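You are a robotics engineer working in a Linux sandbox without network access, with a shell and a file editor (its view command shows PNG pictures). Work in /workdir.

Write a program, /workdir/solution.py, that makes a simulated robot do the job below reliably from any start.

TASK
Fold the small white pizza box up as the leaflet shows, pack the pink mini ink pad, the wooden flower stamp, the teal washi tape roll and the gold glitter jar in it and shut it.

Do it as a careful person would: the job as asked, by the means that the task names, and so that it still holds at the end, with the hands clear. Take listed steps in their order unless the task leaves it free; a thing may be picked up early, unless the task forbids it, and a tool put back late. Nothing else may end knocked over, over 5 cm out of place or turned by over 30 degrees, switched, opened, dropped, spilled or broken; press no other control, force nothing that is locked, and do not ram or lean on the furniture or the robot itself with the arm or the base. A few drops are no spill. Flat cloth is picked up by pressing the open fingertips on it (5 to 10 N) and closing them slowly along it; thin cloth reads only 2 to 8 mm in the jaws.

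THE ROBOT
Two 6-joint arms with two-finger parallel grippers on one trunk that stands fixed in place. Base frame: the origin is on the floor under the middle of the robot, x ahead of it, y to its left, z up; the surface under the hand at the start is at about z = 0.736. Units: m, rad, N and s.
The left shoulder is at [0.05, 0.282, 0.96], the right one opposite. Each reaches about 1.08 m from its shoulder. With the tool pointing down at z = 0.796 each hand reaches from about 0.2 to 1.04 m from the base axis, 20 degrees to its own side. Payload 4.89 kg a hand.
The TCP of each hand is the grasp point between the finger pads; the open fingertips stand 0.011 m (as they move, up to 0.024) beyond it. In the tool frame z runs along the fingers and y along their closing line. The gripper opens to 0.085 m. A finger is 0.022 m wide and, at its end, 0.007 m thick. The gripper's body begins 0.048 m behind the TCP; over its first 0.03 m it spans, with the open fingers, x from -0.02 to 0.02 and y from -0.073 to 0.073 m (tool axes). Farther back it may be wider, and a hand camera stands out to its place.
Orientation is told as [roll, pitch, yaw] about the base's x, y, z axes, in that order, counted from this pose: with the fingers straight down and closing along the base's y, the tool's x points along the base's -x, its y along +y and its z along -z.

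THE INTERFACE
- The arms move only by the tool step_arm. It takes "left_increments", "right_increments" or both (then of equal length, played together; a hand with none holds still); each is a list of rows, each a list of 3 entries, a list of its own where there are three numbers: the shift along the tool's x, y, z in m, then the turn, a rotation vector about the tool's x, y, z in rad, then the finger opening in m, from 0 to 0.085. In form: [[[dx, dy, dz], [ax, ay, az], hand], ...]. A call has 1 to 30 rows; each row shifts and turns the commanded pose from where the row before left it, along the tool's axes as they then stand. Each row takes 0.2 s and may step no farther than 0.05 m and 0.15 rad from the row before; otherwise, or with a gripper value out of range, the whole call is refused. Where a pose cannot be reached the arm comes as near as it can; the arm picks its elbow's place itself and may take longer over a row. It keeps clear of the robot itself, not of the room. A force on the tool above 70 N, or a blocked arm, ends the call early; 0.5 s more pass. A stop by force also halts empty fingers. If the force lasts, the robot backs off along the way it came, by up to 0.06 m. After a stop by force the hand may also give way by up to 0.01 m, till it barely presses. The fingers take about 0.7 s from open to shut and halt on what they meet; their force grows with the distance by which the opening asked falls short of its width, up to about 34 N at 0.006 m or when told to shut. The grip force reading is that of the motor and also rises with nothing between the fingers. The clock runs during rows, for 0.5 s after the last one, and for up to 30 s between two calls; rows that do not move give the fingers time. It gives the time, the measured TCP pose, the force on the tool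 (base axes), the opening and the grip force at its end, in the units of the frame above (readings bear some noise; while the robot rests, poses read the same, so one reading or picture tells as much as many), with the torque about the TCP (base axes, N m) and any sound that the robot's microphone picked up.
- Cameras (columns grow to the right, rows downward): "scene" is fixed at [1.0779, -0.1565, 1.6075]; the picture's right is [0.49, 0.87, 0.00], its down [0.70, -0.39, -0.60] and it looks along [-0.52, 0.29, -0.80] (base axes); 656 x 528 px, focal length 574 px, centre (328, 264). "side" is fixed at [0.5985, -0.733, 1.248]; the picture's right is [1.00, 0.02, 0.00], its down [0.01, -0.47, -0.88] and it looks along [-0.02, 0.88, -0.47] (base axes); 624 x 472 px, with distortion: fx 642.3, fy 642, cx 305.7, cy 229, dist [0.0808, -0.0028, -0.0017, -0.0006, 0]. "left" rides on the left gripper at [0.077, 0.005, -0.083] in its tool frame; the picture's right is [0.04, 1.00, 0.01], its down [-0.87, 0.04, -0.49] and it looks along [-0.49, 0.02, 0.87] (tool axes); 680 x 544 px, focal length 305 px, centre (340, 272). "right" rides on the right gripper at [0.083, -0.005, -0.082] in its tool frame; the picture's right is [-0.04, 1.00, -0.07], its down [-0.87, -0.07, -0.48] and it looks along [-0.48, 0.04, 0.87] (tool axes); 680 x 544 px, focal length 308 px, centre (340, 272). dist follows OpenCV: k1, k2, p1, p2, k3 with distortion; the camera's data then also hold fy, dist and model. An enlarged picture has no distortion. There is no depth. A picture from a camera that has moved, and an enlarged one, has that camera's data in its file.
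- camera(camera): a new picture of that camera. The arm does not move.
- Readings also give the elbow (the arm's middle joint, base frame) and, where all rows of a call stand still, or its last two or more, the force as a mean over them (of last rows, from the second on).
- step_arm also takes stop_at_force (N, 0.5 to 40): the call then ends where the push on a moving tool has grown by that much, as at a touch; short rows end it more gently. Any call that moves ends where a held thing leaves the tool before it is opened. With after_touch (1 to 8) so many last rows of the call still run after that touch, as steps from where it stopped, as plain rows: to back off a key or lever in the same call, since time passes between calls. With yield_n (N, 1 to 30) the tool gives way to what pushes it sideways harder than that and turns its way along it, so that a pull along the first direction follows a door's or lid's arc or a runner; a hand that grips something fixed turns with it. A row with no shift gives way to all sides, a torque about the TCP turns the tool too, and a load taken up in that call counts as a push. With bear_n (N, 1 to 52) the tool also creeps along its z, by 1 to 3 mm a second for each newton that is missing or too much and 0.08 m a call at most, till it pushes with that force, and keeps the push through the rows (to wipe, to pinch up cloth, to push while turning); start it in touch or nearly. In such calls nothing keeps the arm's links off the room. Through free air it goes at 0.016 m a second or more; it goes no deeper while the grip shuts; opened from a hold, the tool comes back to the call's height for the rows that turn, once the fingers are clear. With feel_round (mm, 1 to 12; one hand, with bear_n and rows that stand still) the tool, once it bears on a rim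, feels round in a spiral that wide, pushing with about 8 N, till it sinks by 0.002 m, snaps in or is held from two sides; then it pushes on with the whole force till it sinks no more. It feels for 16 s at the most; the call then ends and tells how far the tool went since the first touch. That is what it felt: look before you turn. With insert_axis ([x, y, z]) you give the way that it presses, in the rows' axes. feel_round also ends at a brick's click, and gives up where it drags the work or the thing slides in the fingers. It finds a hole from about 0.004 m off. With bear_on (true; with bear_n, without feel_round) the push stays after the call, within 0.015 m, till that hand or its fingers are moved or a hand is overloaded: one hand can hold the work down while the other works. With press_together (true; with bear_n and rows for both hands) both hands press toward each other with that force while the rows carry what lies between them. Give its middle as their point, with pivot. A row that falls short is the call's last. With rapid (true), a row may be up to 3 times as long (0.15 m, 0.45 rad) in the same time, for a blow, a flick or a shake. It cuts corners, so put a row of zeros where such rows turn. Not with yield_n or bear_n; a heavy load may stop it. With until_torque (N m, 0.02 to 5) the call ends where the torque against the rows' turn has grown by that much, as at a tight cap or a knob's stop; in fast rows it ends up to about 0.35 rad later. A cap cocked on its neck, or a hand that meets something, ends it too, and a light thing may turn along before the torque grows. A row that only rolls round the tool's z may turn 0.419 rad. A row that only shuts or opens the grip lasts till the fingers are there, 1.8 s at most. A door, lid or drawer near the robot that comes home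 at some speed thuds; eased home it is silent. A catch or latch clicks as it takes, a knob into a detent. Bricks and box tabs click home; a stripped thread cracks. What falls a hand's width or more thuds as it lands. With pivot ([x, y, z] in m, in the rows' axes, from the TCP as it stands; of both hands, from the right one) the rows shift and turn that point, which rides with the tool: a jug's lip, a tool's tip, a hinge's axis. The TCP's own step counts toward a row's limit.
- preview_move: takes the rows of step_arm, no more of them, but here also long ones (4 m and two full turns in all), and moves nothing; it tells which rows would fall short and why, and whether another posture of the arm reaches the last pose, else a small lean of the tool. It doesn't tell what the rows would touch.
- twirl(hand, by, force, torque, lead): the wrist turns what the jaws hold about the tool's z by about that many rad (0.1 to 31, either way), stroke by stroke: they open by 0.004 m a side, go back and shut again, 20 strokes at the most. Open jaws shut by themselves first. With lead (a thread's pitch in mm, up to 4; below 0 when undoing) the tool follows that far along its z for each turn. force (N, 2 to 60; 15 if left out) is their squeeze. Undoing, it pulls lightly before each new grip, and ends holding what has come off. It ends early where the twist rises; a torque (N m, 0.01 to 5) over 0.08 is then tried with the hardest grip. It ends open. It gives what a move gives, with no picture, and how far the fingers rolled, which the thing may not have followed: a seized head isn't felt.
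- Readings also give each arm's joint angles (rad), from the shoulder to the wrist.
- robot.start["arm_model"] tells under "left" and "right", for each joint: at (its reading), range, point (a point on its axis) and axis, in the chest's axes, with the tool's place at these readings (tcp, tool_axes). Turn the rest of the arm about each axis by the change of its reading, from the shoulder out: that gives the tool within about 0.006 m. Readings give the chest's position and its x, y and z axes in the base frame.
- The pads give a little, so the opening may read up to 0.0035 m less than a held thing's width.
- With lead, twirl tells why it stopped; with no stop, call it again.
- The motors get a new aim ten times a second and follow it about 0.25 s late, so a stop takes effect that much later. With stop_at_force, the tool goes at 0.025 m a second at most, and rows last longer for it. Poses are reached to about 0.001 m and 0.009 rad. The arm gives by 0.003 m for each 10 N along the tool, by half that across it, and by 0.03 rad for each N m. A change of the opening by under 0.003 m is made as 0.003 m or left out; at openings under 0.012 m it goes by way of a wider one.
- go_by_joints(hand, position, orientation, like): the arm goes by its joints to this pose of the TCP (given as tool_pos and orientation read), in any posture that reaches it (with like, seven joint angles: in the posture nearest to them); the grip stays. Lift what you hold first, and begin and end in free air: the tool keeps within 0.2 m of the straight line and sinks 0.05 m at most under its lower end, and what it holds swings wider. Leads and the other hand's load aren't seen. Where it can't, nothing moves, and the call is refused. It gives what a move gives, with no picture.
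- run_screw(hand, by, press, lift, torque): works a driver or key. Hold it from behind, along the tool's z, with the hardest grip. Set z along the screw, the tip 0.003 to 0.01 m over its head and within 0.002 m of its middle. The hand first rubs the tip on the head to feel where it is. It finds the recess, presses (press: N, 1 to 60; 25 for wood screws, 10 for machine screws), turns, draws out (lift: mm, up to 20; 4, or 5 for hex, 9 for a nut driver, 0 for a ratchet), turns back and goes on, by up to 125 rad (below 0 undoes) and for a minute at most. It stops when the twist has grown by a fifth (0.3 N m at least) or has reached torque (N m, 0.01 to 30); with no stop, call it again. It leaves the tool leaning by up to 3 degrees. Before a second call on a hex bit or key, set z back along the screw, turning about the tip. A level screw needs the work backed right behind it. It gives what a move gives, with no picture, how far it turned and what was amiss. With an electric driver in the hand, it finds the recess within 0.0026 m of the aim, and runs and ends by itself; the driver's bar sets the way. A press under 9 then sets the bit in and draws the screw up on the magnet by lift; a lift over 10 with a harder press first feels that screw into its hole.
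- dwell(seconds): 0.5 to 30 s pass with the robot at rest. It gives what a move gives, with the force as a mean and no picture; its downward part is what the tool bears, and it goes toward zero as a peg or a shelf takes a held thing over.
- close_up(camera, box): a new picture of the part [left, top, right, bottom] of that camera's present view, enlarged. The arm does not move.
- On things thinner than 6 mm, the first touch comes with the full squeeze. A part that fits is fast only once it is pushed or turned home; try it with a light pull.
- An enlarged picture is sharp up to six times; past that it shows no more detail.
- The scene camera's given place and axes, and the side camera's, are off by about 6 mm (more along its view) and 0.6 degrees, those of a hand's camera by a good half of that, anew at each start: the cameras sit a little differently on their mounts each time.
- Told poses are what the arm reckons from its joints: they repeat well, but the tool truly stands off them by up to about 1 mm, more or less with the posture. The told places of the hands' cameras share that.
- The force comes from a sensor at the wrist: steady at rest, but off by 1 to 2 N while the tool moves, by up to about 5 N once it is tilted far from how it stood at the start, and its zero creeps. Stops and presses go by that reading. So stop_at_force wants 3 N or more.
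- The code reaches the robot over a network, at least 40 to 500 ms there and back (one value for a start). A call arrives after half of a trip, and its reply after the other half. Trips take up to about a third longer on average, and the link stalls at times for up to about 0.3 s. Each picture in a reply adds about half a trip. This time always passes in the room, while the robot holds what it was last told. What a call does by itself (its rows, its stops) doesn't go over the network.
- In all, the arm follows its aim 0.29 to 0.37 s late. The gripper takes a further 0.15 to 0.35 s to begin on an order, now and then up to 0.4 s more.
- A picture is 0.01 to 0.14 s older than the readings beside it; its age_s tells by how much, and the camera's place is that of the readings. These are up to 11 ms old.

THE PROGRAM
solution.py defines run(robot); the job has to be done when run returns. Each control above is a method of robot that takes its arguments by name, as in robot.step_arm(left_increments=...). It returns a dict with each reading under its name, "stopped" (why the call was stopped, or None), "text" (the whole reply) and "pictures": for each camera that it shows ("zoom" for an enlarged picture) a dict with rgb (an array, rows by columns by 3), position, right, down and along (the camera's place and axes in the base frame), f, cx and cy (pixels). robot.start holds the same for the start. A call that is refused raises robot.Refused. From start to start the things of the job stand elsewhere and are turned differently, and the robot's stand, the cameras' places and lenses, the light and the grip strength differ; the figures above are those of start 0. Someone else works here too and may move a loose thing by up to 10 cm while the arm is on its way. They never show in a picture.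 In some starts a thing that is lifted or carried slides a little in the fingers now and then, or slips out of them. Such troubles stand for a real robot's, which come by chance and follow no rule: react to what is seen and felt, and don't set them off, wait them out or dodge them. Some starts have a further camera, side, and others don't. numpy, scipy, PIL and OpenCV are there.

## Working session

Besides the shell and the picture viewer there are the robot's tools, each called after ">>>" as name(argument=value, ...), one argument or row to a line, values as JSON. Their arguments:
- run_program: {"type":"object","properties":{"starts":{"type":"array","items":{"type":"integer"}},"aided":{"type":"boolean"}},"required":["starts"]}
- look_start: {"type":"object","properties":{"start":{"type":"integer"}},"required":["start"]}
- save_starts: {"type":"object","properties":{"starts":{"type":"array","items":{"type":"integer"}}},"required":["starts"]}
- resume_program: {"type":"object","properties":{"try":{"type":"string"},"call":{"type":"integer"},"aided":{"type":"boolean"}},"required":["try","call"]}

Start 0 reads:
time: 0.0
left_tool_pos: [0.5713, 0.2471, 1.0124]
left_orientation: [0.0, -0.002, 0.0]
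left_ft_force: [0.0, 0.0, 0.0]
left_ft_torque: [0.0, 0.0, 0.0]
left_grip_width: 0.0851
left_grasp_force: 0.1
left_joint angles: [0.075, 0.122, 0.0, 1.78, 1.904, 1.571, 0.075]
left_elbow: [0.111, 0.4088, 1.3821]
right_tool_pos: [0.5178, -0.2149, 1.074]
right_orientation: [0.0, 0.0, 0.0]
right_ft_force: [0.0, 0.0, 0.0]
right_ft_torque: [0.0, 0.0, 0.0]
right_grip_width: 0.0851
right_grasp_force: 0.0
right_joint angles: [0.15, -0.007, 0.0, 1.754, 1.747, 1.571, 0.15]
right_elbow: [0.0559, -0.4131, 1.385]
chest position: [-0.0, 0.0001, 0.9601]
chest axes: [[1.0, 0.0, 0.0], [0.0, 1.0, 0.0], [0.0, 0.0, 1.0]]
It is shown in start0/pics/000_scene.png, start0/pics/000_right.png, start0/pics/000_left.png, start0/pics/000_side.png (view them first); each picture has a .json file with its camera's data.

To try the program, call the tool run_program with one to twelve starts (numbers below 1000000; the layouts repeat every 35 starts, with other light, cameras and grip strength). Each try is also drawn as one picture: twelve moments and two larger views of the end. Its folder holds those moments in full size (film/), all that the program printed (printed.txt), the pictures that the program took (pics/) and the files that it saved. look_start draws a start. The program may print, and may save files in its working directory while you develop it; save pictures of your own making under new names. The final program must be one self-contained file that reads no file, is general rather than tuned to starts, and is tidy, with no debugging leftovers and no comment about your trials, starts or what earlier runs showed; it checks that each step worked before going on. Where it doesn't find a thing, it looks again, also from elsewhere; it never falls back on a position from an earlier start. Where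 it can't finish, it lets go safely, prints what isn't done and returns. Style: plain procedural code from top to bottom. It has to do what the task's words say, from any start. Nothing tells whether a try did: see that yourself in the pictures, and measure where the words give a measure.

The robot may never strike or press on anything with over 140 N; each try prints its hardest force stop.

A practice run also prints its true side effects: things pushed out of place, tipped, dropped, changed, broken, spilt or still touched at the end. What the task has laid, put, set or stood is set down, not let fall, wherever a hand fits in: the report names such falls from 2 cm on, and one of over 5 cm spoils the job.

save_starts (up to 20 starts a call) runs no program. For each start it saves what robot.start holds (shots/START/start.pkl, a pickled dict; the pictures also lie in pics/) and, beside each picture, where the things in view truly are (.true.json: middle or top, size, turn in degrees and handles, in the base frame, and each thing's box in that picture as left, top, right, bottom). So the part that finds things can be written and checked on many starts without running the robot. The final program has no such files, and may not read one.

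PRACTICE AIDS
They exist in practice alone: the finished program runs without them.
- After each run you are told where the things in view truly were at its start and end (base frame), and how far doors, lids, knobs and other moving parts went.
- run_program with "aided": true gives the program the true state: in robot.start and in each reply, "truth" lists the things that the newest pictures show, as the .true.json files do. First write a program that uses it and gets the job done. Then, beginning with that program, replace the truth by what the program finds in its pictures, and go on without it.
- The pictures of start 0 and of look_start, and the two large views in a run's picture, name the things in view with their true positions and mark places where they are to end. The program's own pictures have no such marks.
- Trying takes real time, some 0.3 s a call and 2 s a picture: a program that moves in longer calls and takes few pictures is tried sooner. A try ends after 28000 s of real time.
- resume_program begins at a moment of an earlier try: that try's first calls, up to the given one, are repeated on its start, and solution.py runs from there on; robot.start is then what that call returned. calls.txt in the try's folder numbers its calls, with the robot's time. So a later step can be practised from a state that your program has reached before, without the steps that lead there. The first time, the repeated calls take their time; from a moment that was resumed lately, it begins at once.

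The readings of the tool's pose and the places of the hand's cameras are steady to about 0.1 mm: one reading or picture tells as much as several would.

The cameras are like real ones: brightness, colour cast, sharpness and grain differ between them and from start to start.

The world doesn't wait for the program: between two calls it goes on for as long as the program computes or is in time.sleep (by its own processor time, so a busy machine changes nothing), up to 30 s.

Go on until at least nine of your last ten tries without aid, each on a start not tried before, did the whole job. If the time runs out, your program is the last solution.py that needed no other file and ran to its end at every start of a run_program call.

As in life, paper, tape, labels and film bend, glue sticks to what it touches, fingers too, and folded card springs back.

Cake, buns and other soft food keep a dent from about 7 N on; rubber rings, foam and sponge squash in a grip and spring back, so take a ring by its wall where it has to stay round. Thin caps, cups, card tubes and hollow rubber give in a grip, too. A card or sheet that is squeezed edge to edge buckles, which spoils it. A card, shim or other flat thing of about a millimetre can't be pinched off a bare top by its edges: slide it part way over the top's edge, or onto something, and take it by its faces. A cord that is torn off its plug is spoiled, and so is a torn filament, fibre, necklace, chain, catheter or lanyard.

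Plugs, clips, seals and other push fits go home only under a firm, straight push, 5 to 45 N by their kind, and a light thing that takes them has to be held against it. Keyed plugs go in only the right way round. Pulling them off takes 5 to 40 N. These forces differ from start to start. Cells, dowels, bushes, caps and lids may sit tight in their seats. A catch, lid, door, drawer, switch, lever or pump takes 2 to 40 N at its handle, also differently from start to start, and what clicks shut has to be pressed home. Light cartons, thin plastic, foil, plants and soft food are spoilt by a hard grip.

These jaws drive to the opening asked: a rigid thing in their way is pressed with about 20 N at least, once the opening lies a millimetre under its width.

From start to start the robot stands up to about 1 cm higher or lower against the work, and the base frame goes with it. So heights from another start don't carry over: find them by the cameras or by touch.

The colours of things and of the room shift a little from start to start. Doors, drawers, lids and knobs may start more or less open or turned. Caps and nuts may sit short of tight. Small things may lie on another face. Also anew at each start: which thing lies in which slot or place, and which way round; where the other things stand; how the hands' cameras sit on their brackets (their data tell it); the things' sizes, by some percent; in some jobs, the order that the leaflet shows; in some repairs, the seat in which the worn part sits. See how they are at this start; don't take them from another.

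```bash
cd /workdir && ls -laR . | head -50 && cat start0/pics/*.json; nproc; free -g; python3 -c "import cv2, scipy, numpy; print(cv2.__version__, scipy.__version__, numpy.__version__)"; pip list 2>/dev/null
```

```text
.:
total 16
drwxr-xr-x  4 agent agent 4096 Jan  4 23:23 .
drwxr-xr-x 22 root  root  4096 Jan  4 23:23 ..
drwxr-xr-x  2 agent agent 4096 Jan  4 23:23 pics
drwxr-xr-x  3 agent agent 4096 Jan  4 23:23 start0

./pics:
total 8
drwxr-xr-x 2 agent agent 4096 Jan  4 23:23 .
drwxr-xr-x 4 agent agent 4096 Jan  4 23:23 ..

./start0:
total 12
drwxr-xr-x 3 agent agent 4096 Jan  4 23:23 .
drwxr-xr-x 4 agent agent 4096 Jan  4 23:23 ..
drwxr-xr-x 2 agent agent 4096 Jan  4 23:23 pics

./start0/pics:
total 1996
drwxr-xr-x 2 agent agent   4096 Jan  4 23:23 .
drwxr-xr-x 3 agent agent   4096 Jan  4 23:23 ..
-rw-r--r-- 1 agent agent    197 Jan  1  1970 000_left.json
-rw-r--r-- 1 agent agent 473447 Jan  1  1970 000_left.png
-rw-r--r-- 1 agent agent    199 Jan  1  1970 000_right.json
-rw-r--r-- 1 agent agent 512504 Jan  1  1970 000_right.png
-rw-r--r-- 1 agent agent    197 Jan  1  1970 000_scene.json
-rw-r--r-- 1 agent agent 555216 Jan  1  1970 000_scene.png
-rw-r--r-- 1 agent agent    276 Jan  1  1970 000_side.json
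-rw-r--r-- 1 agent agent 469565 Jan  1  1970 000_side.png
{"position": [0.4944, 0.2517, 1.0948], "right": [-0.0446, 0.999, -0.0059], "down": [0.8689, 0.0417, 0.4933], "along": [0.493, 0.0169, -0.8699], "f": 304.9, "cx": 340.0, "cy": 272.0, "age_s": 0.049}{"position": [0.4346, -0.2197, 1.1555], "right": [0.0378, 0.9968, 0.0706], "down": [0.8738, -0.0672, 0.4817], "along": [0.4849, 0.0435, -0.8735], "f": 308.0, "cx": 340.0, "cy": 272.0, "age_s": 0.038}{"position": [1.0779, -0.1565, 1.6075], "right": [0.4867, 0.8735, 0.0], "down": [0.7005, -0.3903, -0.5974], "along": [-0.5218, 0.2908, -0.802], "f": 574.4, "cx": 328.0, "cy": 264.0, "age_s": 0.036}{"position": [0.5985, -0.733, 1.248], "right": [0.9998, 0.0211, 0.0], "down": [0.0099, -0.4691, -0.8831], "along": [-0.0186, 0.8829, -0.4692], "f": 642.3, "cx": 305.7, "cy": 229.0, "fy": 642.0, "dist": [0.0808, -0.0028, -0.0017, -0.0006, 0], "model": "radial", "age_s": 0.028}2
               total        used        free      shared  buff/cache   available
Mem:               3           0           3           0           0           3
Swap:              0           0           0
4.12.0 1.16.1 2.3.5
```

View /workdir/start0/pics/000_scene.png

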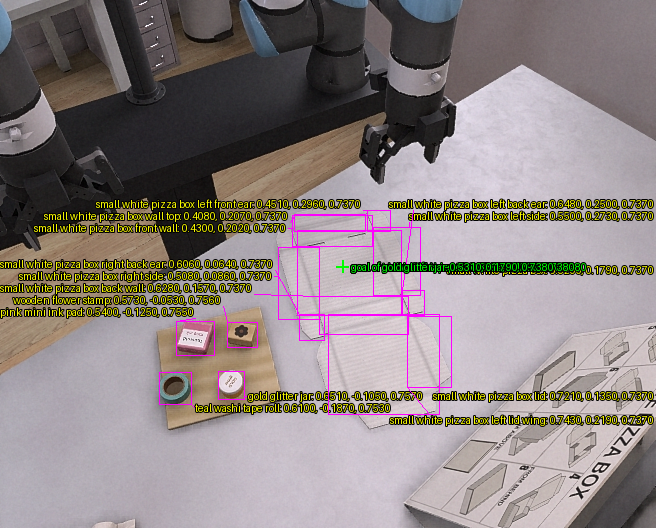

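View /workdir/start0/pics/000_right.png

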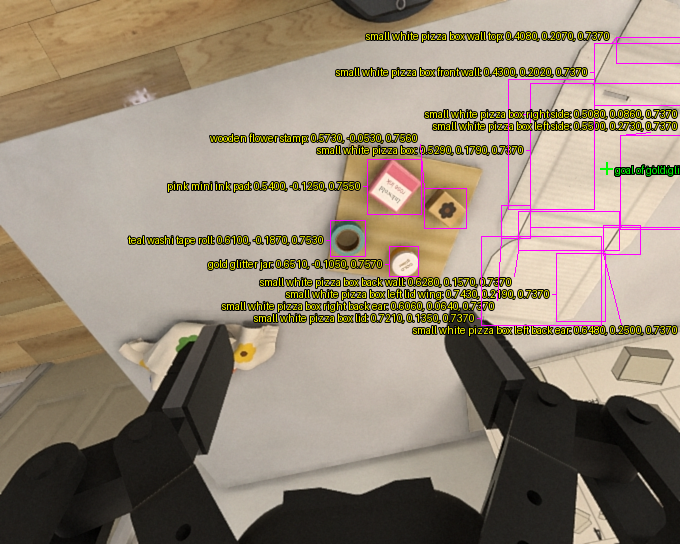

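View /workdir/start0/pics/000_left.png

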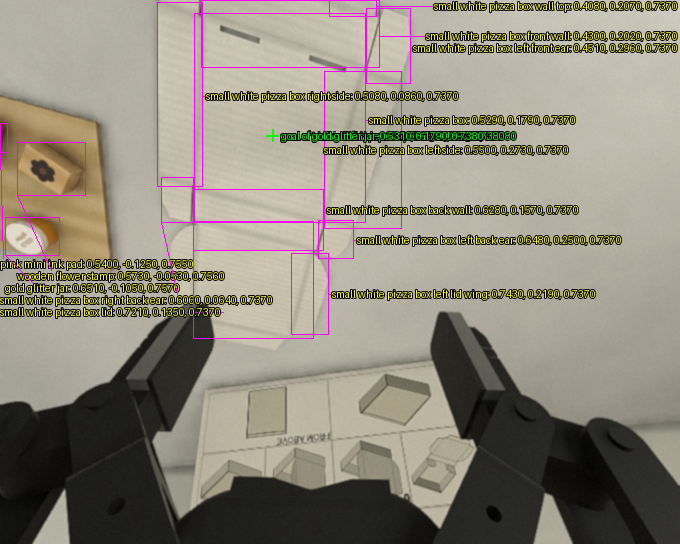

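View /workdir/start0/pics/000_side.png

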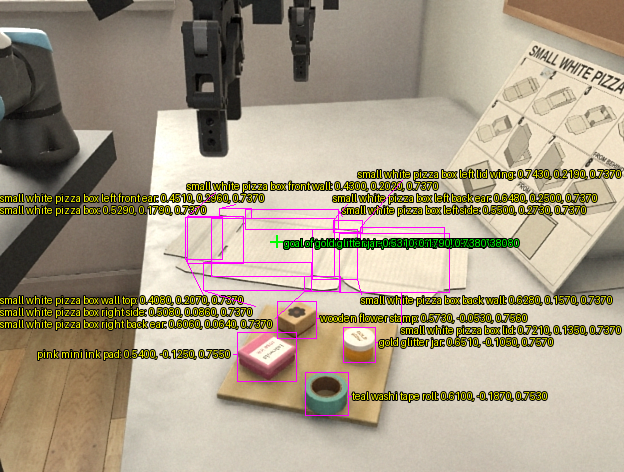

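>>> save_starts(
  starts=[0,1,2,3,4,5,6,7,8,9,10,11,12,13,14,15,16,17,18,19],
)

```text
shots/0: start.pkl, pics/000_scene.true.json, pics/000_right.true.json, pics/000_left.true.json, pics/000_side.true.json
shots/1: start.pkl, pics/000_scene.true.json, pics/000_right.true.json, pics/000_left.true.json, pics/000_side.true.json
shots/2: start.pkl, pics/000_scene.true.json, pics/000_right.true.json, pics/000_left.true.json, pics/000_side.true.json
shots/3: start.pkl, pics/000_scene.true.json, pics/000_right.true.json, pics/000_left.true.json, pics/000_side.true.json
shots/4: start.pkl, pics/000_scene.true.json, pics/000_right.true.json, pics/000_left.true.json, pics/000_side.true.json
shots/5: start.pkl, pics/000_scene.true.json, pics/000_right.true.json, pics/000_left.true.json, pics/000_side.true.json
shots/6: start.pkl, pics/000_scene.true.json, pics/000_right.true.json, pics/000_left.true.json, pics/000_side.true.json
shots/7: start.pkl, pics/000_scene.true.json, pics/000_right.true.json, pics/000_left.true.json, pics/000_side.true.json
shots/8: start.pkl, pics/000_scene.true.json, pics/000_right.true.json, pics/000_left.true.json, pics/000_side.true.json
shots/9: start.pkl, pics/000_scene.true.json, pics/000_right.true.json, pics/000_left.true.json, pics/000_side.true.json
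shots/10: start.pkl, pics/000_scene.true.json, pics/000_right.true.json, pics/000_left.true.json, pics/000_side.true.json
shots/11: start.pkl, pics/000_scene.true.json, pics/000_right.true.json, pics/000_left.true.json, pics/000_side.true.json
shots/12: start.pkl, pics/000_scene.true.json, pics/000_right.true.json, pics/000_left.true.json, pics/000_side.true.json
shots/13: start.pkl, pics/000_scene.true.json, pics/000_right.true.json, pics/000_left.true.json, pics/000_side.true.json
shots/14: start.pkl, pics/000_scene.true.json, pics/000_right.true.json, pics/000_left.true.json, pics/000_side.true.json
shots/15: start.pkl, pics/000_scene.true.json, pics/000_right.true.json, pics/000_left.true.json, pics/000_side.true.json
shots/16: start.pkl, pics/000_scene.true.json, pics/000_right.true.json, pics/000_left.true.json, pics/000_side.true.json
shots/17: start.pkl, pics/000_scene.true.json, pics/000_right.true.json, pics/000_left.true.json, pics/000_side.true.json
shots/18: start.pkl, pics/000_scene.true.json, pics/000_right.true.json, pics/000_left.true.json, pics/000_side.true.json
shots/19: start.pkl, pics/000_scene.true.json, pics/000_right.true.json, pics/000_left.true.json, pics/000_side.true.json
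```

>>> save_starts(
  starts=[20,21,22,23,24,25,26,27,28,29,30,31,32,33,34],
)

```text
shots/20: start.pkl, pics/000_scene.true.json, pics/000_right.true.json, pics/000_left.true.json, pics/000_side.true.json
shots/21: start.pkl, pics/000_scene.true.json, pics/000_right.true.json, pics/000_left.true.json, pics/000_side.true.json
shots/22: start.pkl, pics/000_scene.true.json, pics/000_right.true.json, pics/000_left.true.json, pics/000_side.true.json
shots/23: start.pkl, pics/000_scene.true.json, pics/000_right.true.json, pics/000_left.true.json, pics/000_side.true.json
shots/24: start.pkl, pics/000_scene.true.json, pics/000_right.true.json, pics/000_left.true.json, pics/000_side.true.json
shots/25: start.pkl, pics/000_scene.true.json, pics/000_right.true.json, pics/000_left.true.json, pics/000_side.true.json
shots/26: start.pkl, pics/000_scene.true.json, pics/000_right.true.json, pics/000_left.true.json, pics/000_side.true.json
shots/27: start.pkl, pics/000_scene.true.json, pics/000_right.true.json, pics/000_left.true.json, pics/000_side.true.json
shots/28: start.pkl, pics/000_scene.true.json, pics/000_right.true.json, pics/000_left.true.json, pics/000_side.true.json
shots/29: start.pkl, pics/000_scene.true.json, pics/000_right.true.json, pics/000_left.true.json, pics/000_side.true.json
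shots/30: start.pkl, pics/000_scene.true.json, pics/000_right.true.json, pics/000_left.true.json, pics/000_side.true.json
shots/31: start.pkl, pics/000_scene.true.json, pics/000_right.true.json, pics/000_left.true.json, pics/000_side.true.json
shots/32: start.pkl, pics/000_scene.true.json, pics/000_right.true.json, pics/000_left.true.json, pics/000_side.true.json
shots/33: start.pkl, pics/000_scene.true.json, pics/000_right.true.json, pics/000_left.true.json, pics/000_side.true.json
shots/34: start.pkl, pics/000_scene.true.json, pics/000_right.true.json, pics/000_left.true.json, pics/000_side.true.json
```

```bash
cd /workdir && ls shots/0/pics; cat shots/0/pics/000_scene.true.json; python3 -c "
import pickle
d=pickle.load(open('shots/0/start.pkl','rb'))
for k,v in d.items():
    if k!='pictures': print(k, v)
for k,v in d['pictures'].items():
    print(k,{a:(b if a!='rgb' else b.shape) for a,b in v.items()})
"
```

```text
000_left.json
000_left.png
000_left.true.json
000_right.json
000_right.png
000_right.true.json
000_scene.json
000_scene.png
000_scene.true.json
000_side.json
000_side.png
000_side.true.json
{"time_s": 0.0, "things": [{"name": "small white pizza box", "centre": [0.529, 0.179, 0.737], "size": [0.153, 0.163, 0.003], "yaw": -103.0, "tilt": 0, "foot_top_z": [0.735, 0.738], "box": [297, 230, 401, 315]}, {"name": "pink mini ink pad", "centre": [0.54, -0.125, 0.755], "size": [0.052, 0.052, 0.022], "yaw": -128.0, "tilt": 0, "foot_top_z": [0.744, 0.765], "box": [176, 321, 214, 355]}, {"name": "small white pizza box inside", "top": [0.531, 0.179, 0.738], "size": [0.126, 0.126], "yaw": -103.0}, {"name": "wooden flower stamp", "centre": [0.573, -0.053, 0.756], "size": [0.043, 0.032, 0.024], "yaw": -129.0, "tilt": 0, "foot_top_z": [0.744, 0.767], "box": [227, 322,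 257, 347]}, {"name": "teal washi tape roll", "centre": [0.61, -0.187, 0.753], "size": [0.048, 0.048, 0.019], "yaw": 85.0, "tilt": 0, "foot_top_z": [0.744, 0.763], "box": [159, 372, 191, 404]}, {"name": "gold glitter jar", "centre": [0.651, -0.105, 0.757], "size": [0.039, 0.039, 0.026], "yaw": -58.0, "tilt": 0, "foot_top_z": [0.744, 0.77], "box": [218, 371, 244, 399]}, {"name": "small white pizza box left side", "centre": [0.55, 0.273, 0.737], "moves": "turns", "axis": [0.97, -0.22, 0.0], "pivot": [0.546, 0.254, 0.737], "now": 0.0, "shut_open": [90.0, 0.0], "box": [373, 227, 420, 295]}, {"name": "small white pizza box left back ear", "centre": [0.648, 0.25, 0.737], "handles": [[0.662, 0.239, 0.737]], "moves": "turns", "axis": [-0.22, -0.97, 0.0], "pivot": [0.627, 0.256, 0.737], "now": 0.0, "shut_open": [90.0, 0.0], "box": [402, 290, 424, 315]}, {"name": "small white pizza box back wall", "centre": [0.628, 0.157, 0.737], "moves": "turns", "axis": [-0.22, -0.97, 0.0], "pivot": [0.609, 0.161, 0.737], "now": -0.0, "shut_open": [90.0, 0.0], "box": [319, 296, 408, 334]}, {"name": "small white pizza box left front ear", "centre": [0.451, 0.296, 0.737], "handles": [[0.431, 0.292, 0.737]], "moves": "turns", "axis": [0.22, 0.97, 0.0], "pivot": [0.474, 0.291, 0.737], "now": 0.0, "shut_open": [90.0, 0.0], "box": [367, 210, 390, 231]}, {"name": "small white pizza box front wall", "centre": [0.43, 0.202, 0.737], "moves": "turns", "axis": [0.22, 0.97, 0.0], "pivot": [0.449, 0.198, 0.737], "now": -0.0, "shut_open": [90.0, 0.0], "box": [292, 215, 372, 246]}, {"name": "small white pizza box wall top", "centre": [0.408, 0.207, 0.737], "moves": "turns", "axis": [0.22, 0.97, 0.0], "pivot": [0.411, 0.206, 0.737], "now": 0.0, "shut_open": [90.0, 0.0], "box": [294, 214, 365, 231]}, {"name": "small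 white pizza box right side", "centre": [0.508, 0.086, 0.737], "moves": "turns", "axis": [-0.97, 0.22, 0.0], "pivot": [0.512, 0.105, 0.737], "now": 0.0, "shut_open": [90.0, 0.0], "box": [278, 247, 319, 319]}, {"name": "small white pizza box left lid wing", "centre": [0.743, 0.219, 0.737], "handles": [[0.753, 0.226, 0.737]], "moves": "turns", "axis": [0.97, -0.22, 0.0], "pivot": [0.737, 0.206, 0.737], "now": 0.0, "shut_open": [90.0, 0.0], "box": [407, 316, 451, 387]}, {"name": "small white pizza box right back ear", "centre": [0.606, 0.064, 0.737], "handles": [[0.622, 0.064, 0.737]], "moves": "turns", "axis": [-0.22, -0.97, 0.0], "pivot": [0.584, 0.068, 0.737], "now": 0.0, "shut_open": [90.0, 0.0], "box": [299, 314, 324, 340]}, {"name": "small white pizza box lid", "centre": [0.721, 0.135, 0.737], "moves": "turns", "axis": [-0.22, -0.97, 0.0], "pivot": [0.647, 0.153, 0.737], "now": 0.0, "shut_open": [90.0, 0.0], "box": [328, 314, 439, 414]}]}stopped None
text time: 0.0
left_tool_pos: [0.5713, 0.2471, 1.0124]
left_orientation: [0.0, -0.002, 0.0]
left_ft_force: [0.0, 0.0, 0.0]
left_ft_torque: [0.0, 0.0, 0.0]
left_grip_width: 0.0851
left_grasp_force: 0.1
left_joint angles: [0.075, 0.122, 0.0, 1.78, 1.904, 1.571, 0.075]
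left_elbow: [0.111, 0.4088, 1.3821]
right_tool_pos: [0.5178, -0.2149, 1.074]
right_orientation: [0.0, 0.0, 0.0]
right_ft_force: [0.0, 0.0, 0.0]
right_ft_torque: [0.0, 0.0, 0.0]
right_grip_width: 0.0851
right_grasp_force: 0.0
right_joint angles: [0.15, -0.007, 0.0, 1.754, 1.747, 1.571, 0.15]
right_elbow: [0.0559, -0.4131, 1.385]
chest position: [-0.0, 0.0001, 0.9601]
chest axes: [[1.0, 0.0, 0.0], [0.0, 1.0, 0.0], [0.0, 0.0, 1.0]]
time 0.0
left_tool_pos [0.5713, 0.2471, 1.0124]
left_orientation [0.0, -0.002, 0.0]
left_ft_force [0.0, 0.0, 0.0]
left_ft_torque [0.0, 0.0, 0.0]
left_grip_width 0.0851
left_grasp_force 0.1
left_joint angles [0.075, 0.122, 0.0, 1.78, 1.904, 1.571, 0.075]
left_elbow [0.111, 0.4088, 1.3821]
right_tool_pos [0.5178, -0.2149, 1.074]
right_orientation [0.0, 0.0, 0.0]
right_ft_force [0.0, 0.0, 0.0]
right_ft_torque [0.0, 0.0, 0.0]
right_grip_width 0.0851
right_grasp_force 0.0
right_joint angles [0.15, -0.007, 0.0, 1.754, 1.747, 1.571, 0.15]
right_elbow [0.0559, -0.4131, 1.385]
chest position [-0.0, 0.0001, 0.9601]
chest axes [[1.0, 0.0, 0.0], [0.0, 1.0, 0.0], [0.0, 0.0, 1.0]]
arm_model {'left': {'at': [0.07557, 0.12252, 0.0, 1.77971, 1.90363, 1.57115, 0.07592], 'range': [[-2.96706, 2.96706], [-1.65806, 1.95477], [0.0, 0.0], [0.03491, 2.86234], [-1.15192, 4.76475], [-2.96706, 2.96706], [-3.05433, 3.05433]], 'point': [[0.06, 0.42, 0.0], [0.0496, 0.2824, 0.0], [0.0496, 0.2824, 0.0], [0.1113, 0.4091, 0.4218], [0.4809, 0.3811, 0.2942], [0.4713, 0.2544, 0.2942], [0.5711, 0.2469, 0.1944]], 'axis': [[0.0, 0.0, -1.0], [0.0756, 0.9971, 0.0], [0.0, 0.0, 0.0], [0.0756, 0.9971, 0.0], [-0.0756, -0.9971, 0.0], [0.9971, -0.0756, 0.0013], [-0.0014, -0.0003, 1.0]], 'slides': [False, False, False, False, False, False, False], 'tcp': [0.5713, 0.247, 0.0523], 'tool_axes': [[-1.0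, -0.0003, -0.0014], [-0.0003, 1.0, 0.0003], [0.0014, 0.0003, -1.0]]}, 'right': {'at': [0.15027, -0.00628, 0.0, 1.75406, 1.74777, 1.5708, 0.15027], 'range': [[-2.96706, 2.96706], [-1.65806, 1.95477], [0.0, 0.0], [0.03491, 2.86234], [-1.15192, 4.76475], [-2.96706, 2.96706], [-3.05433, 3.05433]], 'point': [[0.06, -0.42, 0.0], [0.0393, -0.2836, 0.0], [0.0393, -0.2836, 0.0], [0.0563, -0.4135, 0.425], [0.4379, -0.3557, 0.356], [0.4188, -0.2301, 0.356], [0.5177, -0.2151, 0.256]], 'axis': [[0.0, 0.0, 1.0], [-0.1498, 0.9887, 0.0], [0.0, 0.0, 0.0], [-0.1498, 0.9887, 0.0], [0.1498, -0.9887, 0.0], [-0.9887, -0.1498, 0.0001], [-0.0001, -0.0001, -1.0]], 'slides': [False, False, False, False, False, False, False], 'tcp': [0.5177, -0.2151, 0.1139], 'tool_axes': [[-1.0, -0.0001, 0.0001], [-0.0001, 1.0, -0.0001], [-0.0001, -0.0001, -1.0]]}}
scene {'position': array([ 1.0779, -0.1565,  1.6075]), 'right': array([0.4867, 0.8735, 0.    ]), 'down': array([ 0.7005, -0.3903, -0.5974]), 'along': array([-0.5218,  0.2908, -0.802 ]), 'f': 574.4, 'cx': 328.0, 'cy': 264.0, 'age_s': 0.036, 'rgb': (528, 656, 3)}
right {'position': array([ 0.4346, -0.2197,  1.1555]), 'right': array([0.0378, 0.9968, 0.0706]), 'down': array([ 0.8738, -0.0672,  0.4817]), 'along': array([ 0.4849,  0.0435, -0.8735]), 'f': 308.0, 'cx': 340.0, 'cy': 272.0, 'age_s': 0.038, 'rgb': (544, 680, 3)}
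left {'position': array([0.4944, 0.2517, 1.0948]), 'right': array([-0.0446,  0.999 , -0.0059]), 'down': array([0.8689, 0.0417, 0.4933]), 'along': array([ 0.493 ,  0.0169, -0.8699]), 'f': 304.9, 'cx': 340.0, 'cy': 272.0, 'age_s': 0.049, 'rgb': (544, 680, 3)}
side {'position': array([ 0.5985, -0.733 ,  1.248 ]), 'right': array([0.9998, 0.0211, 0.    ]), 'down': array([ 0.0099, -0.4691, -0.8831]), 'along': array([-0.0186,  0.8829, -0.4692]), 'f': 642.3, 'cx': 305.7, 'cy': 229.0, 'fy': 642.0, 'dist': array([ 0.0808, -0.0028, -0.0017, -0.0006,  0.    ]), 'model': 'radial', 'age_s': 0.028, 'rgb': (472, 624, 3)}
```

```bash
cd /workdir && mkdir -p tmp && cat > tmp/sum.py <<'E'
import json,pickle,glob
import numpy as np, cv2
names=set()
for s in range(35):
    T={}
    for f in glob.glob(f'shots/{s}/pics/*.true.json'):
        for t in json.load(open(f))['things']: T[t['name']]=t
    names|=set(T)
    d=pickle.load(open(f'shots/{s}/start.pkl','rb'))
    b=T['small white pizza box']
    print(s,list(d['pictures']),b['centre'],b['size'],b['yaw'],b['foot_top_z'], T['small white pizza box inside']['size'])
    for n in ['pink mini ink pad','wooden flower stamp','teal washi tape roll','gold glitter jar']:
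        t=T[n]; print('      ',n[:6],t['centre'],t['size'],t['yaw'],t['tilt'],t['foot_top_z'])
print(names)
for k in range(3):
    ims=[cv2.resize(cv2.imread(f'shots/{s}/pics/000_scene.png'),(492,396)) if s<35 else np.zeros((396,492,3),np.uint8) for s in range(12*k,12*k+12)]
    cv2.imwrite(f'tmp/m{k}.png',np.vstack([np.hstack(ims[i*4:i*4+4]) for i in range(3)]))
E
python3 tmp/sum.py
```

```text
0 ['scene', 'right', 'left', 'side'] [0.529, 0.179, 0.737] [0.153, 0.163, 0.003] -103.0 [0.735, 0.738] [0.126, 0.126]
       pink m [0.54, -0.125, 0.755] [0.052, 0.052, 0.022] -128.0 0 [0.744, 0.765]
       wooden [0.573, -0.053, 0.756] [0.043, 0.032, 0.024] -129.0 0 [0.744, 0.767]
       teal w [0.61, -0.187, 0.753] [0.048, 0.048, 0.019] 85.0 0 [0.744, 0.763]
       gold g [0.651, -0.105, 0.757] [0.039, 0.039, 0.026] -58.0 0 [0.744, 0.77]
1 ['scene', 'right', 'left', 'side'] [0.42, 0.078, 0.749] [0.153, 0.163, 0.003] -52.0 [0.747, 0.75] [0.126, 0.126]
       pink m [0.506, -0.184, 0.767] [0.051, 0.051, 0.022] -54.0 0 [0.756, 0.777]
       wooden [0.432, -0.222, 0.769] [0.049, 0.036, 0.027] 120.0 0 [0.756, 0.783]
       teal w [0.47, -0.123, 0.766] [0.047, 0.047, 0.02] 154.0 0 [0.756, 0.776]
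       gold g [0.396, -0.144, 0.77] [0.034, 0.034, 0.028] 13.0 0 [0.756, 0.783]
2 ['scene', 'right', 'left', 'side'] [0.707, 0.189, 0.745] [0.153, 0.163, 0.003] -33.0 [0.744, 0.747] [0.126, 0.126]
       pink m [0.789, -0.096, 0.762] [0.05, 0.05, 0.021] -37.0 0 [0.752, 0.773]
       wooden [0.792, -0.168, 0.765] [0.047, 0.035, 0.026] -170.0 0 [0.752, 0.778]
       teal w [0.686, -0.113, 0.762] [0.047, 0.047, 0.02] -35.0 0 [0.752, 0.772]
       gold g [0.698, -0.172, 0.766] [0.037, 0.037, 0.029] -89.0 0 [0.752, 0.781]
3 ['scene', 'right', 'left', 'side'] [0.398, 0.11, 0.742] [0.153, 0.163, 0.003] -98.0 [0.74, 0.743] [0.126, 0.126]
       pink m [0.478, -0.207, 0.76] [0.054, 0.054, 0.023] -171.0 0 [0.748, 0.771]
       wooden [0.422, -0.152, 0.761] [0.046, 0.034, 0.025] -141.0 0 [0.748, 0.773]
       teal w [0.536, -0.162, 0.758] [0.044, 0.044, 0.019] 83.0 0 [0.748, 0.767]
       gold g [0.5, -0.101, 0.761] [0.035, 0.035, 0.026] 170.0 0 [0.748, 0.775]
4 ['scene', 'right', 'left', 'side'] [0.543, 0.205, 0.732] [0.153, 0.163, 0.003] -58.0 [0.731, 0.734] [0.126, 0.126]
       pink m [0.665, -0.143, 0.75] [0.053, 0.053, 0.022] 140.0 0 [0.739, 0.761]
       wooden [0.619, -0.218, 0.751] [0.044, 0.032, 0.024] -70.0 0 [0.739, 0.763]
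       teal w [0.583, -0.117, 0.75] [0.041, 0.041, 0.021] -102.0 0 [0.739, 0.76]
       gold g [0.55, -0.195, 0.752] [0.034, 0.034, 0.026] -14.0 0 [0.739, 0.765]
5 ['scene', 'right', 'left', 'side'] [0.58, 0.083, 0.742] [0.153, 0.163, 0.003] 16.0 [0.74, 0.743] [0.126, 0.126]
       pink m [0.448, -0.233, 0.758] [0.047, 0.047, 0.02] 139.0 0 [0.748, 0.768]
       wooden [0.379, -0.192, 0.76] [0.044, 0.033, 0.024] -35.0 0 [0.748, 0.772]
       teal w [0.48, -0.159, 0.759] [0.041, 0.041, 0.021] -145.0 0 [0.748, 0.769]
       gold g [0.381, -0.11, 0.762] [0.034, 0.034, 0.029] -118.0 0 [0.748, 0.777]
6 ['scene', 'right', 'left', 'side'] [0.672, 0.204, 0.735] [0.153, 0.163, 0.003] -92.0 [0.733, 0.736] [0.126, 0.126]
       pink m [0.621, -0.18, 0.751] [0.048, 0.048, 0.02] 18.0 0 [0.741, 0.761]
       wooden [0.532, -0.118, 0.754] [0.046, 0.034, 0.025] 97.0 0 [0.741, 0.766]
       teal w [0.543, -0.188, 0.752] [0.045, 0.045, 0.021] -67.0 0 [0.741, 0.762]
       gold g [0.584, -0.133, 0.755] [0.035, 0.035, 0.027] 112.0 0 [0.741, 0.768]
7 ['scene', 'right', 'left', 'side'] [0.496, 0.044, 0.737] [0.153, 0.163, 0.003] -46.0 [0.735, 0.738] [0.126, 0.126]
       pink m [0.439, -0.303, 0.754] [0.049, 0.049, 0.02] 27.0 0 [0.744, 0.764]
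       wooden [0.398, -0.241, 0.757] [0.048, 0.036, 0.026] 7.0 0 [0.744, 0.77]
       teal w [0.51, -0.26, 0.754] [0.044, 0.044, 0.02] -23.0 0 [0.744, 0.764]
       gold g [0.482, -0.173, 0.757] [0.039, 0.039, 0.026] -153.0 0 [0.744, 0.77]
8 ['scene', 'right', 'left', 'side'] [0.429, 0.288, 0.744] [0.153, 0.163, 0.003] -88.0 [0.743, 0.746] [0.126, 0.126]
       pink m [0.453, -0.024, 0.762] [0.053, 0.053, 0.022] -47.0 0 [0.751, 0.773]
       wooden [0.39, 0.023, 0.764] [0.049, 0.036, 0.027] -88.0 0 [0.751, 0.777]
       teal w [0.509, 0.022, 0.76] [0.047, 0.047, 0.02] 164.0 0 [0.751, 0.77]
       gold g [0.458, 0.087, 0.764] [0.036, 0.036, 0.026] 89.0 0 [0.751, 0.777]
9 ['scene', 'right', 'left', 'side'] [0.734, 0.166, 0.75] [0.153, 0.163, 0.003] -11.0 [0.749, 0.752] [0.126, 0.126]
       pink m [0.797, -0.05, 0.769] [0.053, 0.053, 0.022] -68.0 0 [0.757, 0.78]
       wooden [0.818, -0.159, 0.769] [0.044, 0.032, 0.024] 25.0 0 [0.757, 0.781]
       teal w [0.714, -0.077, 0.768] [0.044, 0.044, 0.021] 16.0 0 [0.757, 0.779]
       gold g [0.735, -0.171, 0.771] [0.034, 0.034, 0.026] -123.0 0 [0.757, 0.784]
10 ['scene', 'right', 'left', 'side'] [0.47, 0.283, 0.737] [0.153, 0.163, 0.003] 10.0 [0.735, 0.738] [0.126, 0.126]
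       pink m [0.453, 0.006, 0.753] [0.048, 0.048, 0.02] 72.0 0 [0.743, 0.764]
       wooden [0.542, -0.046, 0.755] [0.045, 0.033, 0.024] 6.0 0 [0.743, 0.767]
       teal w [0.429, -0.09, 0.753] [0.046, 0.046, 0.019] -126.0 0 [0.743, 0.762]
       gold g [0.501, -0.105, 0.757] [0.036, 0.036, 0.027] -25.0 0 [0.743, 0.77]
11 ['scene', 'right', 'left', 'side'] [0.709, 0.18, 0.734] [0.153, 0.163, 0.003] -74.0 [0.732, 0.735] [0.126, 0.126]
       pink m [0.687, -0.187, 0.75] [0.049, 0.049, 0.021] 80.0 0 [0.74, 0.76]
       wooden [0.655, -0.117, 0.753] [0.049, 0.036, 0.026] 27.0 0 [0.74, 0.766]
       teal w [0.769, -0.122, 0.751] [0.047, 0.047, 0.022] 124.0 0 [0.74, 0.762]
       gold g [0.746, -0.062, 0.755] [0.034, 0.034, 0.029] 155.0 0 [0.74, 0.769]
12 ['scene', 'right', 'left', 'side'] [0.685, 0.156, 0.741] [0.153, 0.163, 0.003] -81.0 [0.739, 0.742] [0.126, 0.126]
       pink m [0.703, -0.06, 0.758] [0.05, 0.05, 0.021] 87.0 0 [0.748, 0.769]
       wooden [0.7, -0.143, 0.761] [0.048, 0.035, 0.026] -47.0 0 [0.748, 0.774]
       teal w [0.627, -0.15, 0.758] [0.042, 0.042, 0.021] -109.0 0 [0.748, 0.769]
       gold g [0.633, -0.035, 0.762] [0.038, 0.038, 0.028] -78.0 0 [0.748, 0.776]
13 ['scene', 'right', 'left', 'side'] [0.782, 0.181, 0.733] [0.153, 0.163, 0.003] -140.0 [0.731, 0.734] [0.126, 0.126]
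       pink m [0.776, -0.109, 0.751] [0.054, 0.054, 0.023] 178.0 0 [0.74, 0.762]
       wooden [0.736, -0.168, 0.752] [0.047, 0.035, 0.025] -12.0 0 [0.74, 0.765]
       teal w [0.677, -0.101, 0.749] [0.043, 0.043, 0.019] -171.0 0 [0.74, 0.759]
       gold g [0.634, -0.171, 0.754] [0.035, 0.035, 0.028] 174.0 0 [0.74, 0.767]
14 ['scene', 'right', 'left', 'side'] [0.58, 0.189, 0.744] [0.153, 0.163, 0.003] -37.0 [0.742, 0.745] [0.126, 0.126]
       pink m [0.597, -0.084, 0.761] [0.05, 0.05, 0.021] 11.0 0 [0.751, 0.772]
       wooden [0.695, -0.101, 0.762] [0.043, 0.032, 0.024] -128.0 0 [0.751, 0.774]
       teal w [0.584, -0.149, 0.76] [0.046, 0.046, 0.019] -2.0 0 [0.751, 0.77]
       gold g [0.635, -0.19, 0.765] [0.035, 0.035, 0.029] 20.0 0 [0.751, 0.779]
15 ['scene', 'right', 'left', 'side'] [0.668, 0.178, 0.733] [0.153, 0.163, 0.003] 35.0 [0.732, 0.735] [0.126, 0.126]
       pink m [0.785, -0.113, 0.751] [0.054, 0.054, 0.023] 80.0 0 [0.74, 0.762]
       wooden [0.867, -0.076, 0.752] [0.046, 0.034, 0.025] 9.0 0 [0.74, 0.765]
       teal w [0.809, -0.179, 0.75] [0.046, 0.046, 0.019] 89.0 0 [0.74, 0.759]
       gold g [0.877, -0.135, 0.755] [0.036, 0.036, 0.029] -151.0 0 [0.74, 0.769]
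16 ['scene', 'right', 'left', 'side'] [0.592, 0.159, 0.735] [0.153, 0.163, 0.003] -52.0 [0.733, 0.736] [0.126, 0.126]
       pink m [0.501, -0.095, 0.752] [0.05, 0.05, 0.021] 73.0 0 [0.741, 0.762]
       wooden [0.45, -0.16, 0.753] [0.044, 0.033, 0.024] 46.0 0 [0.741, 0.765]
       teal w [0.387, -0.093, 0.751] [0.043, 0.043, 0.019] -152.0 0 [0.741, 0.761]
       gold g [0.44, -0.052, 0.756] [0.037, 0.037, 0.029] -165.0 0 [0.741, 0.77]
17 ['scene', 'right', 'left', 'side'] [0.531, 0.182, 0.739] [0.153, 0.163, 0.003] -62.0 [0.737, 0.74] [0.126, 0.126]
       pink m [0.563, -0.159, 0.755] [0.049, 0.049, 0.021] -22.0 0 [0.745, 0.765]
       wooden [0.481, -0.114, 0.756] [0.043, 0.032, 0.023] -25.0 0 [0.745, 0.768]
       teal w [0.591, -0.105, 0.754] [0.043, 0.043, 0.019] -162.0 0 [0.745, 0.764]
       gold g [0.544, -0.03, 0.758] [0.036, 0.036, 0.027] 174.0 0 [0.745, 0.771]
18 ['scene', 'right', 'left', 'side'] [0.553, 0.279, 0.75] [0.153, 0.163, 0.003] -89.0 [0.749, 0.752] [0.126, 0.126]
       pink m [0.408, -0.024, 0.768] [0.053, 0.053, 0.022] -64.0 0 [0.756, 0.779]
       wooden [0.406, 0.052, 0.769] [0.045, 0.033, 0.024] 38.0 0 [0.756, 0.781]
       teal w [0.503, -0.027, 0.767] [0.045, 0.045, 0.02] -70.0 0 [0.756, 0.777]
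       gold g [0.485, 0.056, 0.771] [0.037, 0.037, 0.029] 73.0 0 [0.756, 0.786]
19 ['scene', 'right', 'left', 'side'] [0.662, 0.162, 0.732] [0.153, 0.163, 0.003] -12.0 [0.73, 0.733] [0.126, 0.126]
       pink m [0.77, -0.196, 0.75] [0.054, 0.054, 0.022] -15.0 0 [0.738, 0.761]
       wooden [0.743, -0.122, 0.752] [0.049, 0.036, 0.027] -123.0 0 [0.738, 0.765]
       teal w [0.857, -0.147, 0.748] [0.043, 0.043, 0.019] -11.0 0 [0.738, 0.757]
       gold g [0.823, -0.101, 0.753] [0.036, 0.036, 0.029] -62.0 0 [0.738, 0.767]
20 ['scene', 'right', 'left', 'side'] [0.438, 0.025, 0.75] [0.153, 0.163, 0.003] -24.0 [0.749, 0.752] [0.126, 0.126]
       pink m [0.455, -0.19, 0.767] [0.052, 0.052, 0.022] -132.0 0 [0.756, 0.778]
       wooden [0.504, -0.289, 0.768] [0.043, 0.032, 0.024] -41.0 0 [0.756, 0.78]
       teal w [0.382, -0.281, 0.766] [0.042, 0.042, 0.02] 10.0 0 [0.756, 0.776]
       gold g [0.427, -0.344, 0.77] [0.038, 0.038, 0.027] -56.0 0 [0.756, 0.783]
21 ['scene', 'right', 'left', 'side'] [0.569, 0.075, 0.75] [0.153, 0.163, 0.003] 2.0 [0.748, 0.751] [0.126, 0.126]
       pink m [0.549, -0.164, 0.766] [0.047, 0.047, 0.02] -162.0 0 [0.756, 0.776]
       wooden [0.535, -0.256, 0.768] [0.045, 0.033, 0.025] -3.0 0 [0.756, 0.781]
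       teal w [0.435, -0.2, 0.766] [0.042, 0.042, 0.019] 131.0 0 [0.756, 0.775]
       gold g [0.458, -0.295, 0.77] [0.035, 0.035, 0.027] -2.0 0 [0.756, 0.783]
22 ['scene', 'right', 'left', 'side'] [0.645, 0.168, 0.749] [0.153, 0.163, 0.003] 57.0 [0.747, 0.75] [0.126, 0.126]
       pink m [0.557, -0.166, 0.766] [0.05, 0.05, 0.021] -176.0 0 [0.756, 0.777]
       wooden [0.492, -0.156, 0.769] [0.048, 0.035, 0.026] -90.0 0 [0.756, 0.782]
       teal w [0.593, -0.082, 0.765] [0.047, 0.047, 0.019] 54.0 0 [0.756, 0.774]
       gold g [0.508, -0.08, 0.77] [0.036, 0.036, 0.028] 126.0 0 [0.756, 0.784]
23 ['scene', 'right', 'left', 'side'] [0.422, 0.167, 0.734] [0.153, 0.163, 0.003] -101.0 [0.733, 0.736] [0.126, 0.126]
       pink m [0.378, -0.154, 0.75] [0.047, 0.047, 0.02] -89.0 0 [0.741, 0.76]
       wooden [0.375, -0.07, 0.753] [0.047, 0.035, 0.026] -75.0 0 [0.741, 0.766]
       teal w [0.459, -0.143, 0.75] [0.045, 0.045, 0.019] -177.0 0 [0.741, 0.76]
       gold g [0.431, -0.066, 0.753] [0.034, 0.034, 0.026] 64.0 0 [0.741, 0.766]
24 ['scene', 'right', 'left', 'side'] [0.532, 0.011, 0.735] [0.153, 0.163, 0.003] -118.0 [0.733, 0.736] [0.126, 0.126]
       pink m [0.413, -0.135, 0.752] [0.052, 0.052, 0.022] -174.0 0 [0.741, 0.763]
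       wooden [0.498, -0.163, 0.754] [0.049, 0.036, 0.027] 38.0 0 [0.741, 0.768]
       teal w [0.381, -0.212, 0.751] [0.043, 0.043, 0.021] -18.0 0 [0.741, 0.762]
       gold g [0.471, -0.253, 0.755] [0.035, 0.035, 0.029] 73.0 0 [0.741, 0.77]
25 ['scene', 'right', 'left', 'side'] [0.556, 0.129, 0.751] [0.153, 0.163, 0.003] 3.0 [0.749, 0.752] [0.126, 0.126]
       pink m [0.6, -0.202, 0.769] [0.053, 0.053, 0.022] -57.0 0 [0.758, 0.78]
       wooden [0.516, -0.243, 0.77] [0.044, 0.033, 0.024] 176.0 0 [0.758, 0.782]
       teal w [0.535, -0.107, 0.768] [0.041, 0.041, 0.021] -103.0 0 [0.758, 0.779]
       gold g [0.465, -0.138, 0.772] [0.034, 0.034, 0.028] -119.0 0 [0.758, 0.786]
26 ['scene', 'right', 'left', 'side'] [0.492, 0.142, 0.747] [0.153, 0.163, 0.003] -9.0 [0.746, 0.749] [0.126, 0.126]
       pink m [0.417, -0.125, 0.765] [0.052, 0.052, 0.022] -24.0 0 [0.754, 0.776]
       wooden [0.504, -0.12, 0.766] [0.043, 0.032, 0.023] 13.0 0 [0.754, 0.777]
       teal w [0.487, -0.182, 0.763] [0.042, 0.042, 0.019] 173.0 0 [0.754, 0.773]
       gold g [0.415, -0.188, 0.768] [0.036, 0.036, 0.027] 4.0 0 [0.754, 0.781]
27 ['scene', 'right', 'left', 'side'] [0.823, 0.204, 0.748] [0.153, 0.163, 0.003] -5.0 [0.747, 0.75] [0.126, 0.126]
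       pink m [0.746, -0.119, 0.765] [0.047, 0.047, 0.02] 162.0 0 [0.755, 0.775]
       wooden [0.651, -0.193, 0.767] [0.044, 0.033, 0.024] 176.0 0 [0.755, 0.779]
       teal w [0.648, -0.067, 0.765] [0.045, 0.045, 0.019] 26.0 0 [0.755, 0.774]
       gold g [0.629, -0.123, 0.769] [0.037, 0.037, 0.028] 140.0 0 [0.755, 0.783]
28 ['scene', 'right', 'left', 'side'] [0.621, 0.126, 0.751] [0.153, 0.163, 0.003] -99.0 [0.75, 0.753] [0.126, 0.126]
       pink m [0.578, -0.107, 0.769] [0.054, 0.054, 0.022] 78.0 0 [0.758, 0.78]
       wooden [0.591, -0.044, 0.769] [0.043, 0.032, 0.024] -39.0 0 [0.758, 0.781]
       teal w [0.65, -0.117, 0.767] [0.043, 0.043, 0.019] 42.0 0 [0.758, 0.777]
       gold g [0.645, -0.063, 0.771] [0.039, 0.039, 0.027] 32.0 0 [0.758, 0.784]
29 ['scene', 'right', 'left', 'side'] [0.516, 0.069, 0.733] [0.153, 0.163, 0.003] 4.0 [0.732, 0.735] [0.126, 0.126]
       pink m [0.482, -0.273, 0.75] [0.047, 0.047, 0.02] -49.0 0 [0.74, 0.76]
       wooden [0.416, -0.254, 0.752] [0.045, 0.033, 0.024] 100.0 0 [0.74, 0.765]
       teal w [0.526, -0.176, 0.751] [0.041, 0.041, 0.021] 114.0 0 [0.74, 0.762]
       gold g [0.458, -0.176, 0.754] [0.035, 0.035, 0.027] -73.0 0 [0.74, 0.768]
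30 ['scene', 'right', 'left', 'side'] [0.439, 0.216, 0.734] [0.153, 0.163, 0.003] -101.0 [0.733, 0.736] [0.126, 0.126]
       pink m [0.488, -0.039, 0.75] [0.048, 0.048, 0.02] 6.0 0 [0.74, 0.76]
       wooden [0.508, -0.139, 0.753] [0.046, 0.034, 0.025] 166.0 0 [0.74, 0.765]
       teal w [0.569, -0.102, 0.75] [0.047, 0.047, 0.02] 106.0 0 [0.74, 0.761]
       gold g [0.441, -0.095, 0.754] [0.036, 0.036, 0.027] 165.0 0 [0.74, 0.767]
31 ['scene', 'right', 'left', 'side'] [0.804, 0.173, 0.75] [0.153, 0.163, 0.003] -17.0 [0.749, 0.752] [0.126, 0.126]
       pink m [0.752, -0.158, 0.768] [0.053, 0.053, 0.022] -124.0 0 [0.757, 0.779]
       wooden [0.742, -0.065, 0.77] [0.048, 0.036, 0.026] 165.0 0 [0.757, 0.783]
       teal w [0.815, -0.12, 0.766] [0.046, 0.046, 0.019] 39.0 0 [0.757, 0.775]
       gold g [0.803, -0.06, 0.77] [0.039, 0.039, 0.028] 9.0 0 [0.757, 0.784]
32 ['scene', 'right', 'left', 'side'] [0.736, 0.159, 0.747] [0.153, 0.163, 0.003] -115.0 [0.746, 0.749] [0.126, 0.126]
       pink m [0.749, -0.082, 0.763] [0.048, 0.048, 0.02] -85.0 0 [0.753, 0.774]
       wooden [0.712, -0.171, 0.765] [0.044, 0.032, 0.024] -151.0 0 [0.753, 0.777]
       teal w [0.641, -0.036, 0.763] [0.042, 0.042, 0.019] -127.0 0 [0.753, 0.772]
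       gold g [0.636, -0.157, 0.768] [0.034, 0.034, 0.03] -105.0 0 [0.753, 0.783]
33 ['scene', 'right', 'left', 'side'] [0.579, 0.035, 0.743] [0.153, 0.163, 0.003] -50.0 [0.742, 0.745] [0.126, 0.126]
       pink m [0.426, -0.216, 0.76] [0.046, 0.046, 0.019] 131.0 0 [0.75, 0.769]
       wooden [0.494, -0.193, 0.762] [0.044, 0.032, 0.024] -87.0 0 [0.75, 0.774]
       teal w [0.471, -0.26, 0.761] [0.043, 0.043, 0.021] 4.0 0 [0.75, 0.771]
       gold g [0.551, -0.223, 0.765] [0.038, 0.038, 0.029] -16.0 0 [0.75, 0.779]
34 ['scene', 'right', 'left', 'side'] [0.558, 0.164, 0.734] [0.153, 0.163, 0.003] 11.0 [0.732, 0.735] [0.126, 0.126]
       pink m [0.628, -0.139, 0.751] [0.052, 0.052, 0.022] 106.0 0 [0.74, 0.762]
       wooden [0.561, -0.167, 0.752] [0.043, 0.032, 0.023] -137.0 0 [0.74, 0.763]
       teal w [0.635, -0.069, 0.75] [0.042, 0.042, 0.02] 64.0 0 [0.74, 0.76]
       gold g [0.566, -0.047, 0.755] [0.036, 0.036, 0.029] -165.0 0 [0.74, 0.769]
{'teal washi tape roll', 'small white pizza box back wall', 'small white pizza box left back ear', 'small white pizza box inner wall', 'pink mini ink pad', 'small white pizza box left side', 'small white pizza box inside', 'small white pizza box right side', 'small white pizza box right lid wing', 'small white pizza box lid', 'flowered tea towel', 'small goods board', 'small white pizza box lid flap', 'pizza box leaflet', 'small white pizza box wall top', 'small white pizza box front wall', 'small white pizza box', 'small white pizza box right front ear', 'wooden flower stamp', 'small white pizza box left front ear', 'gold glitter jar', 'small white pizza box left lid wing', 'small white pizza box right back ear'}
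```

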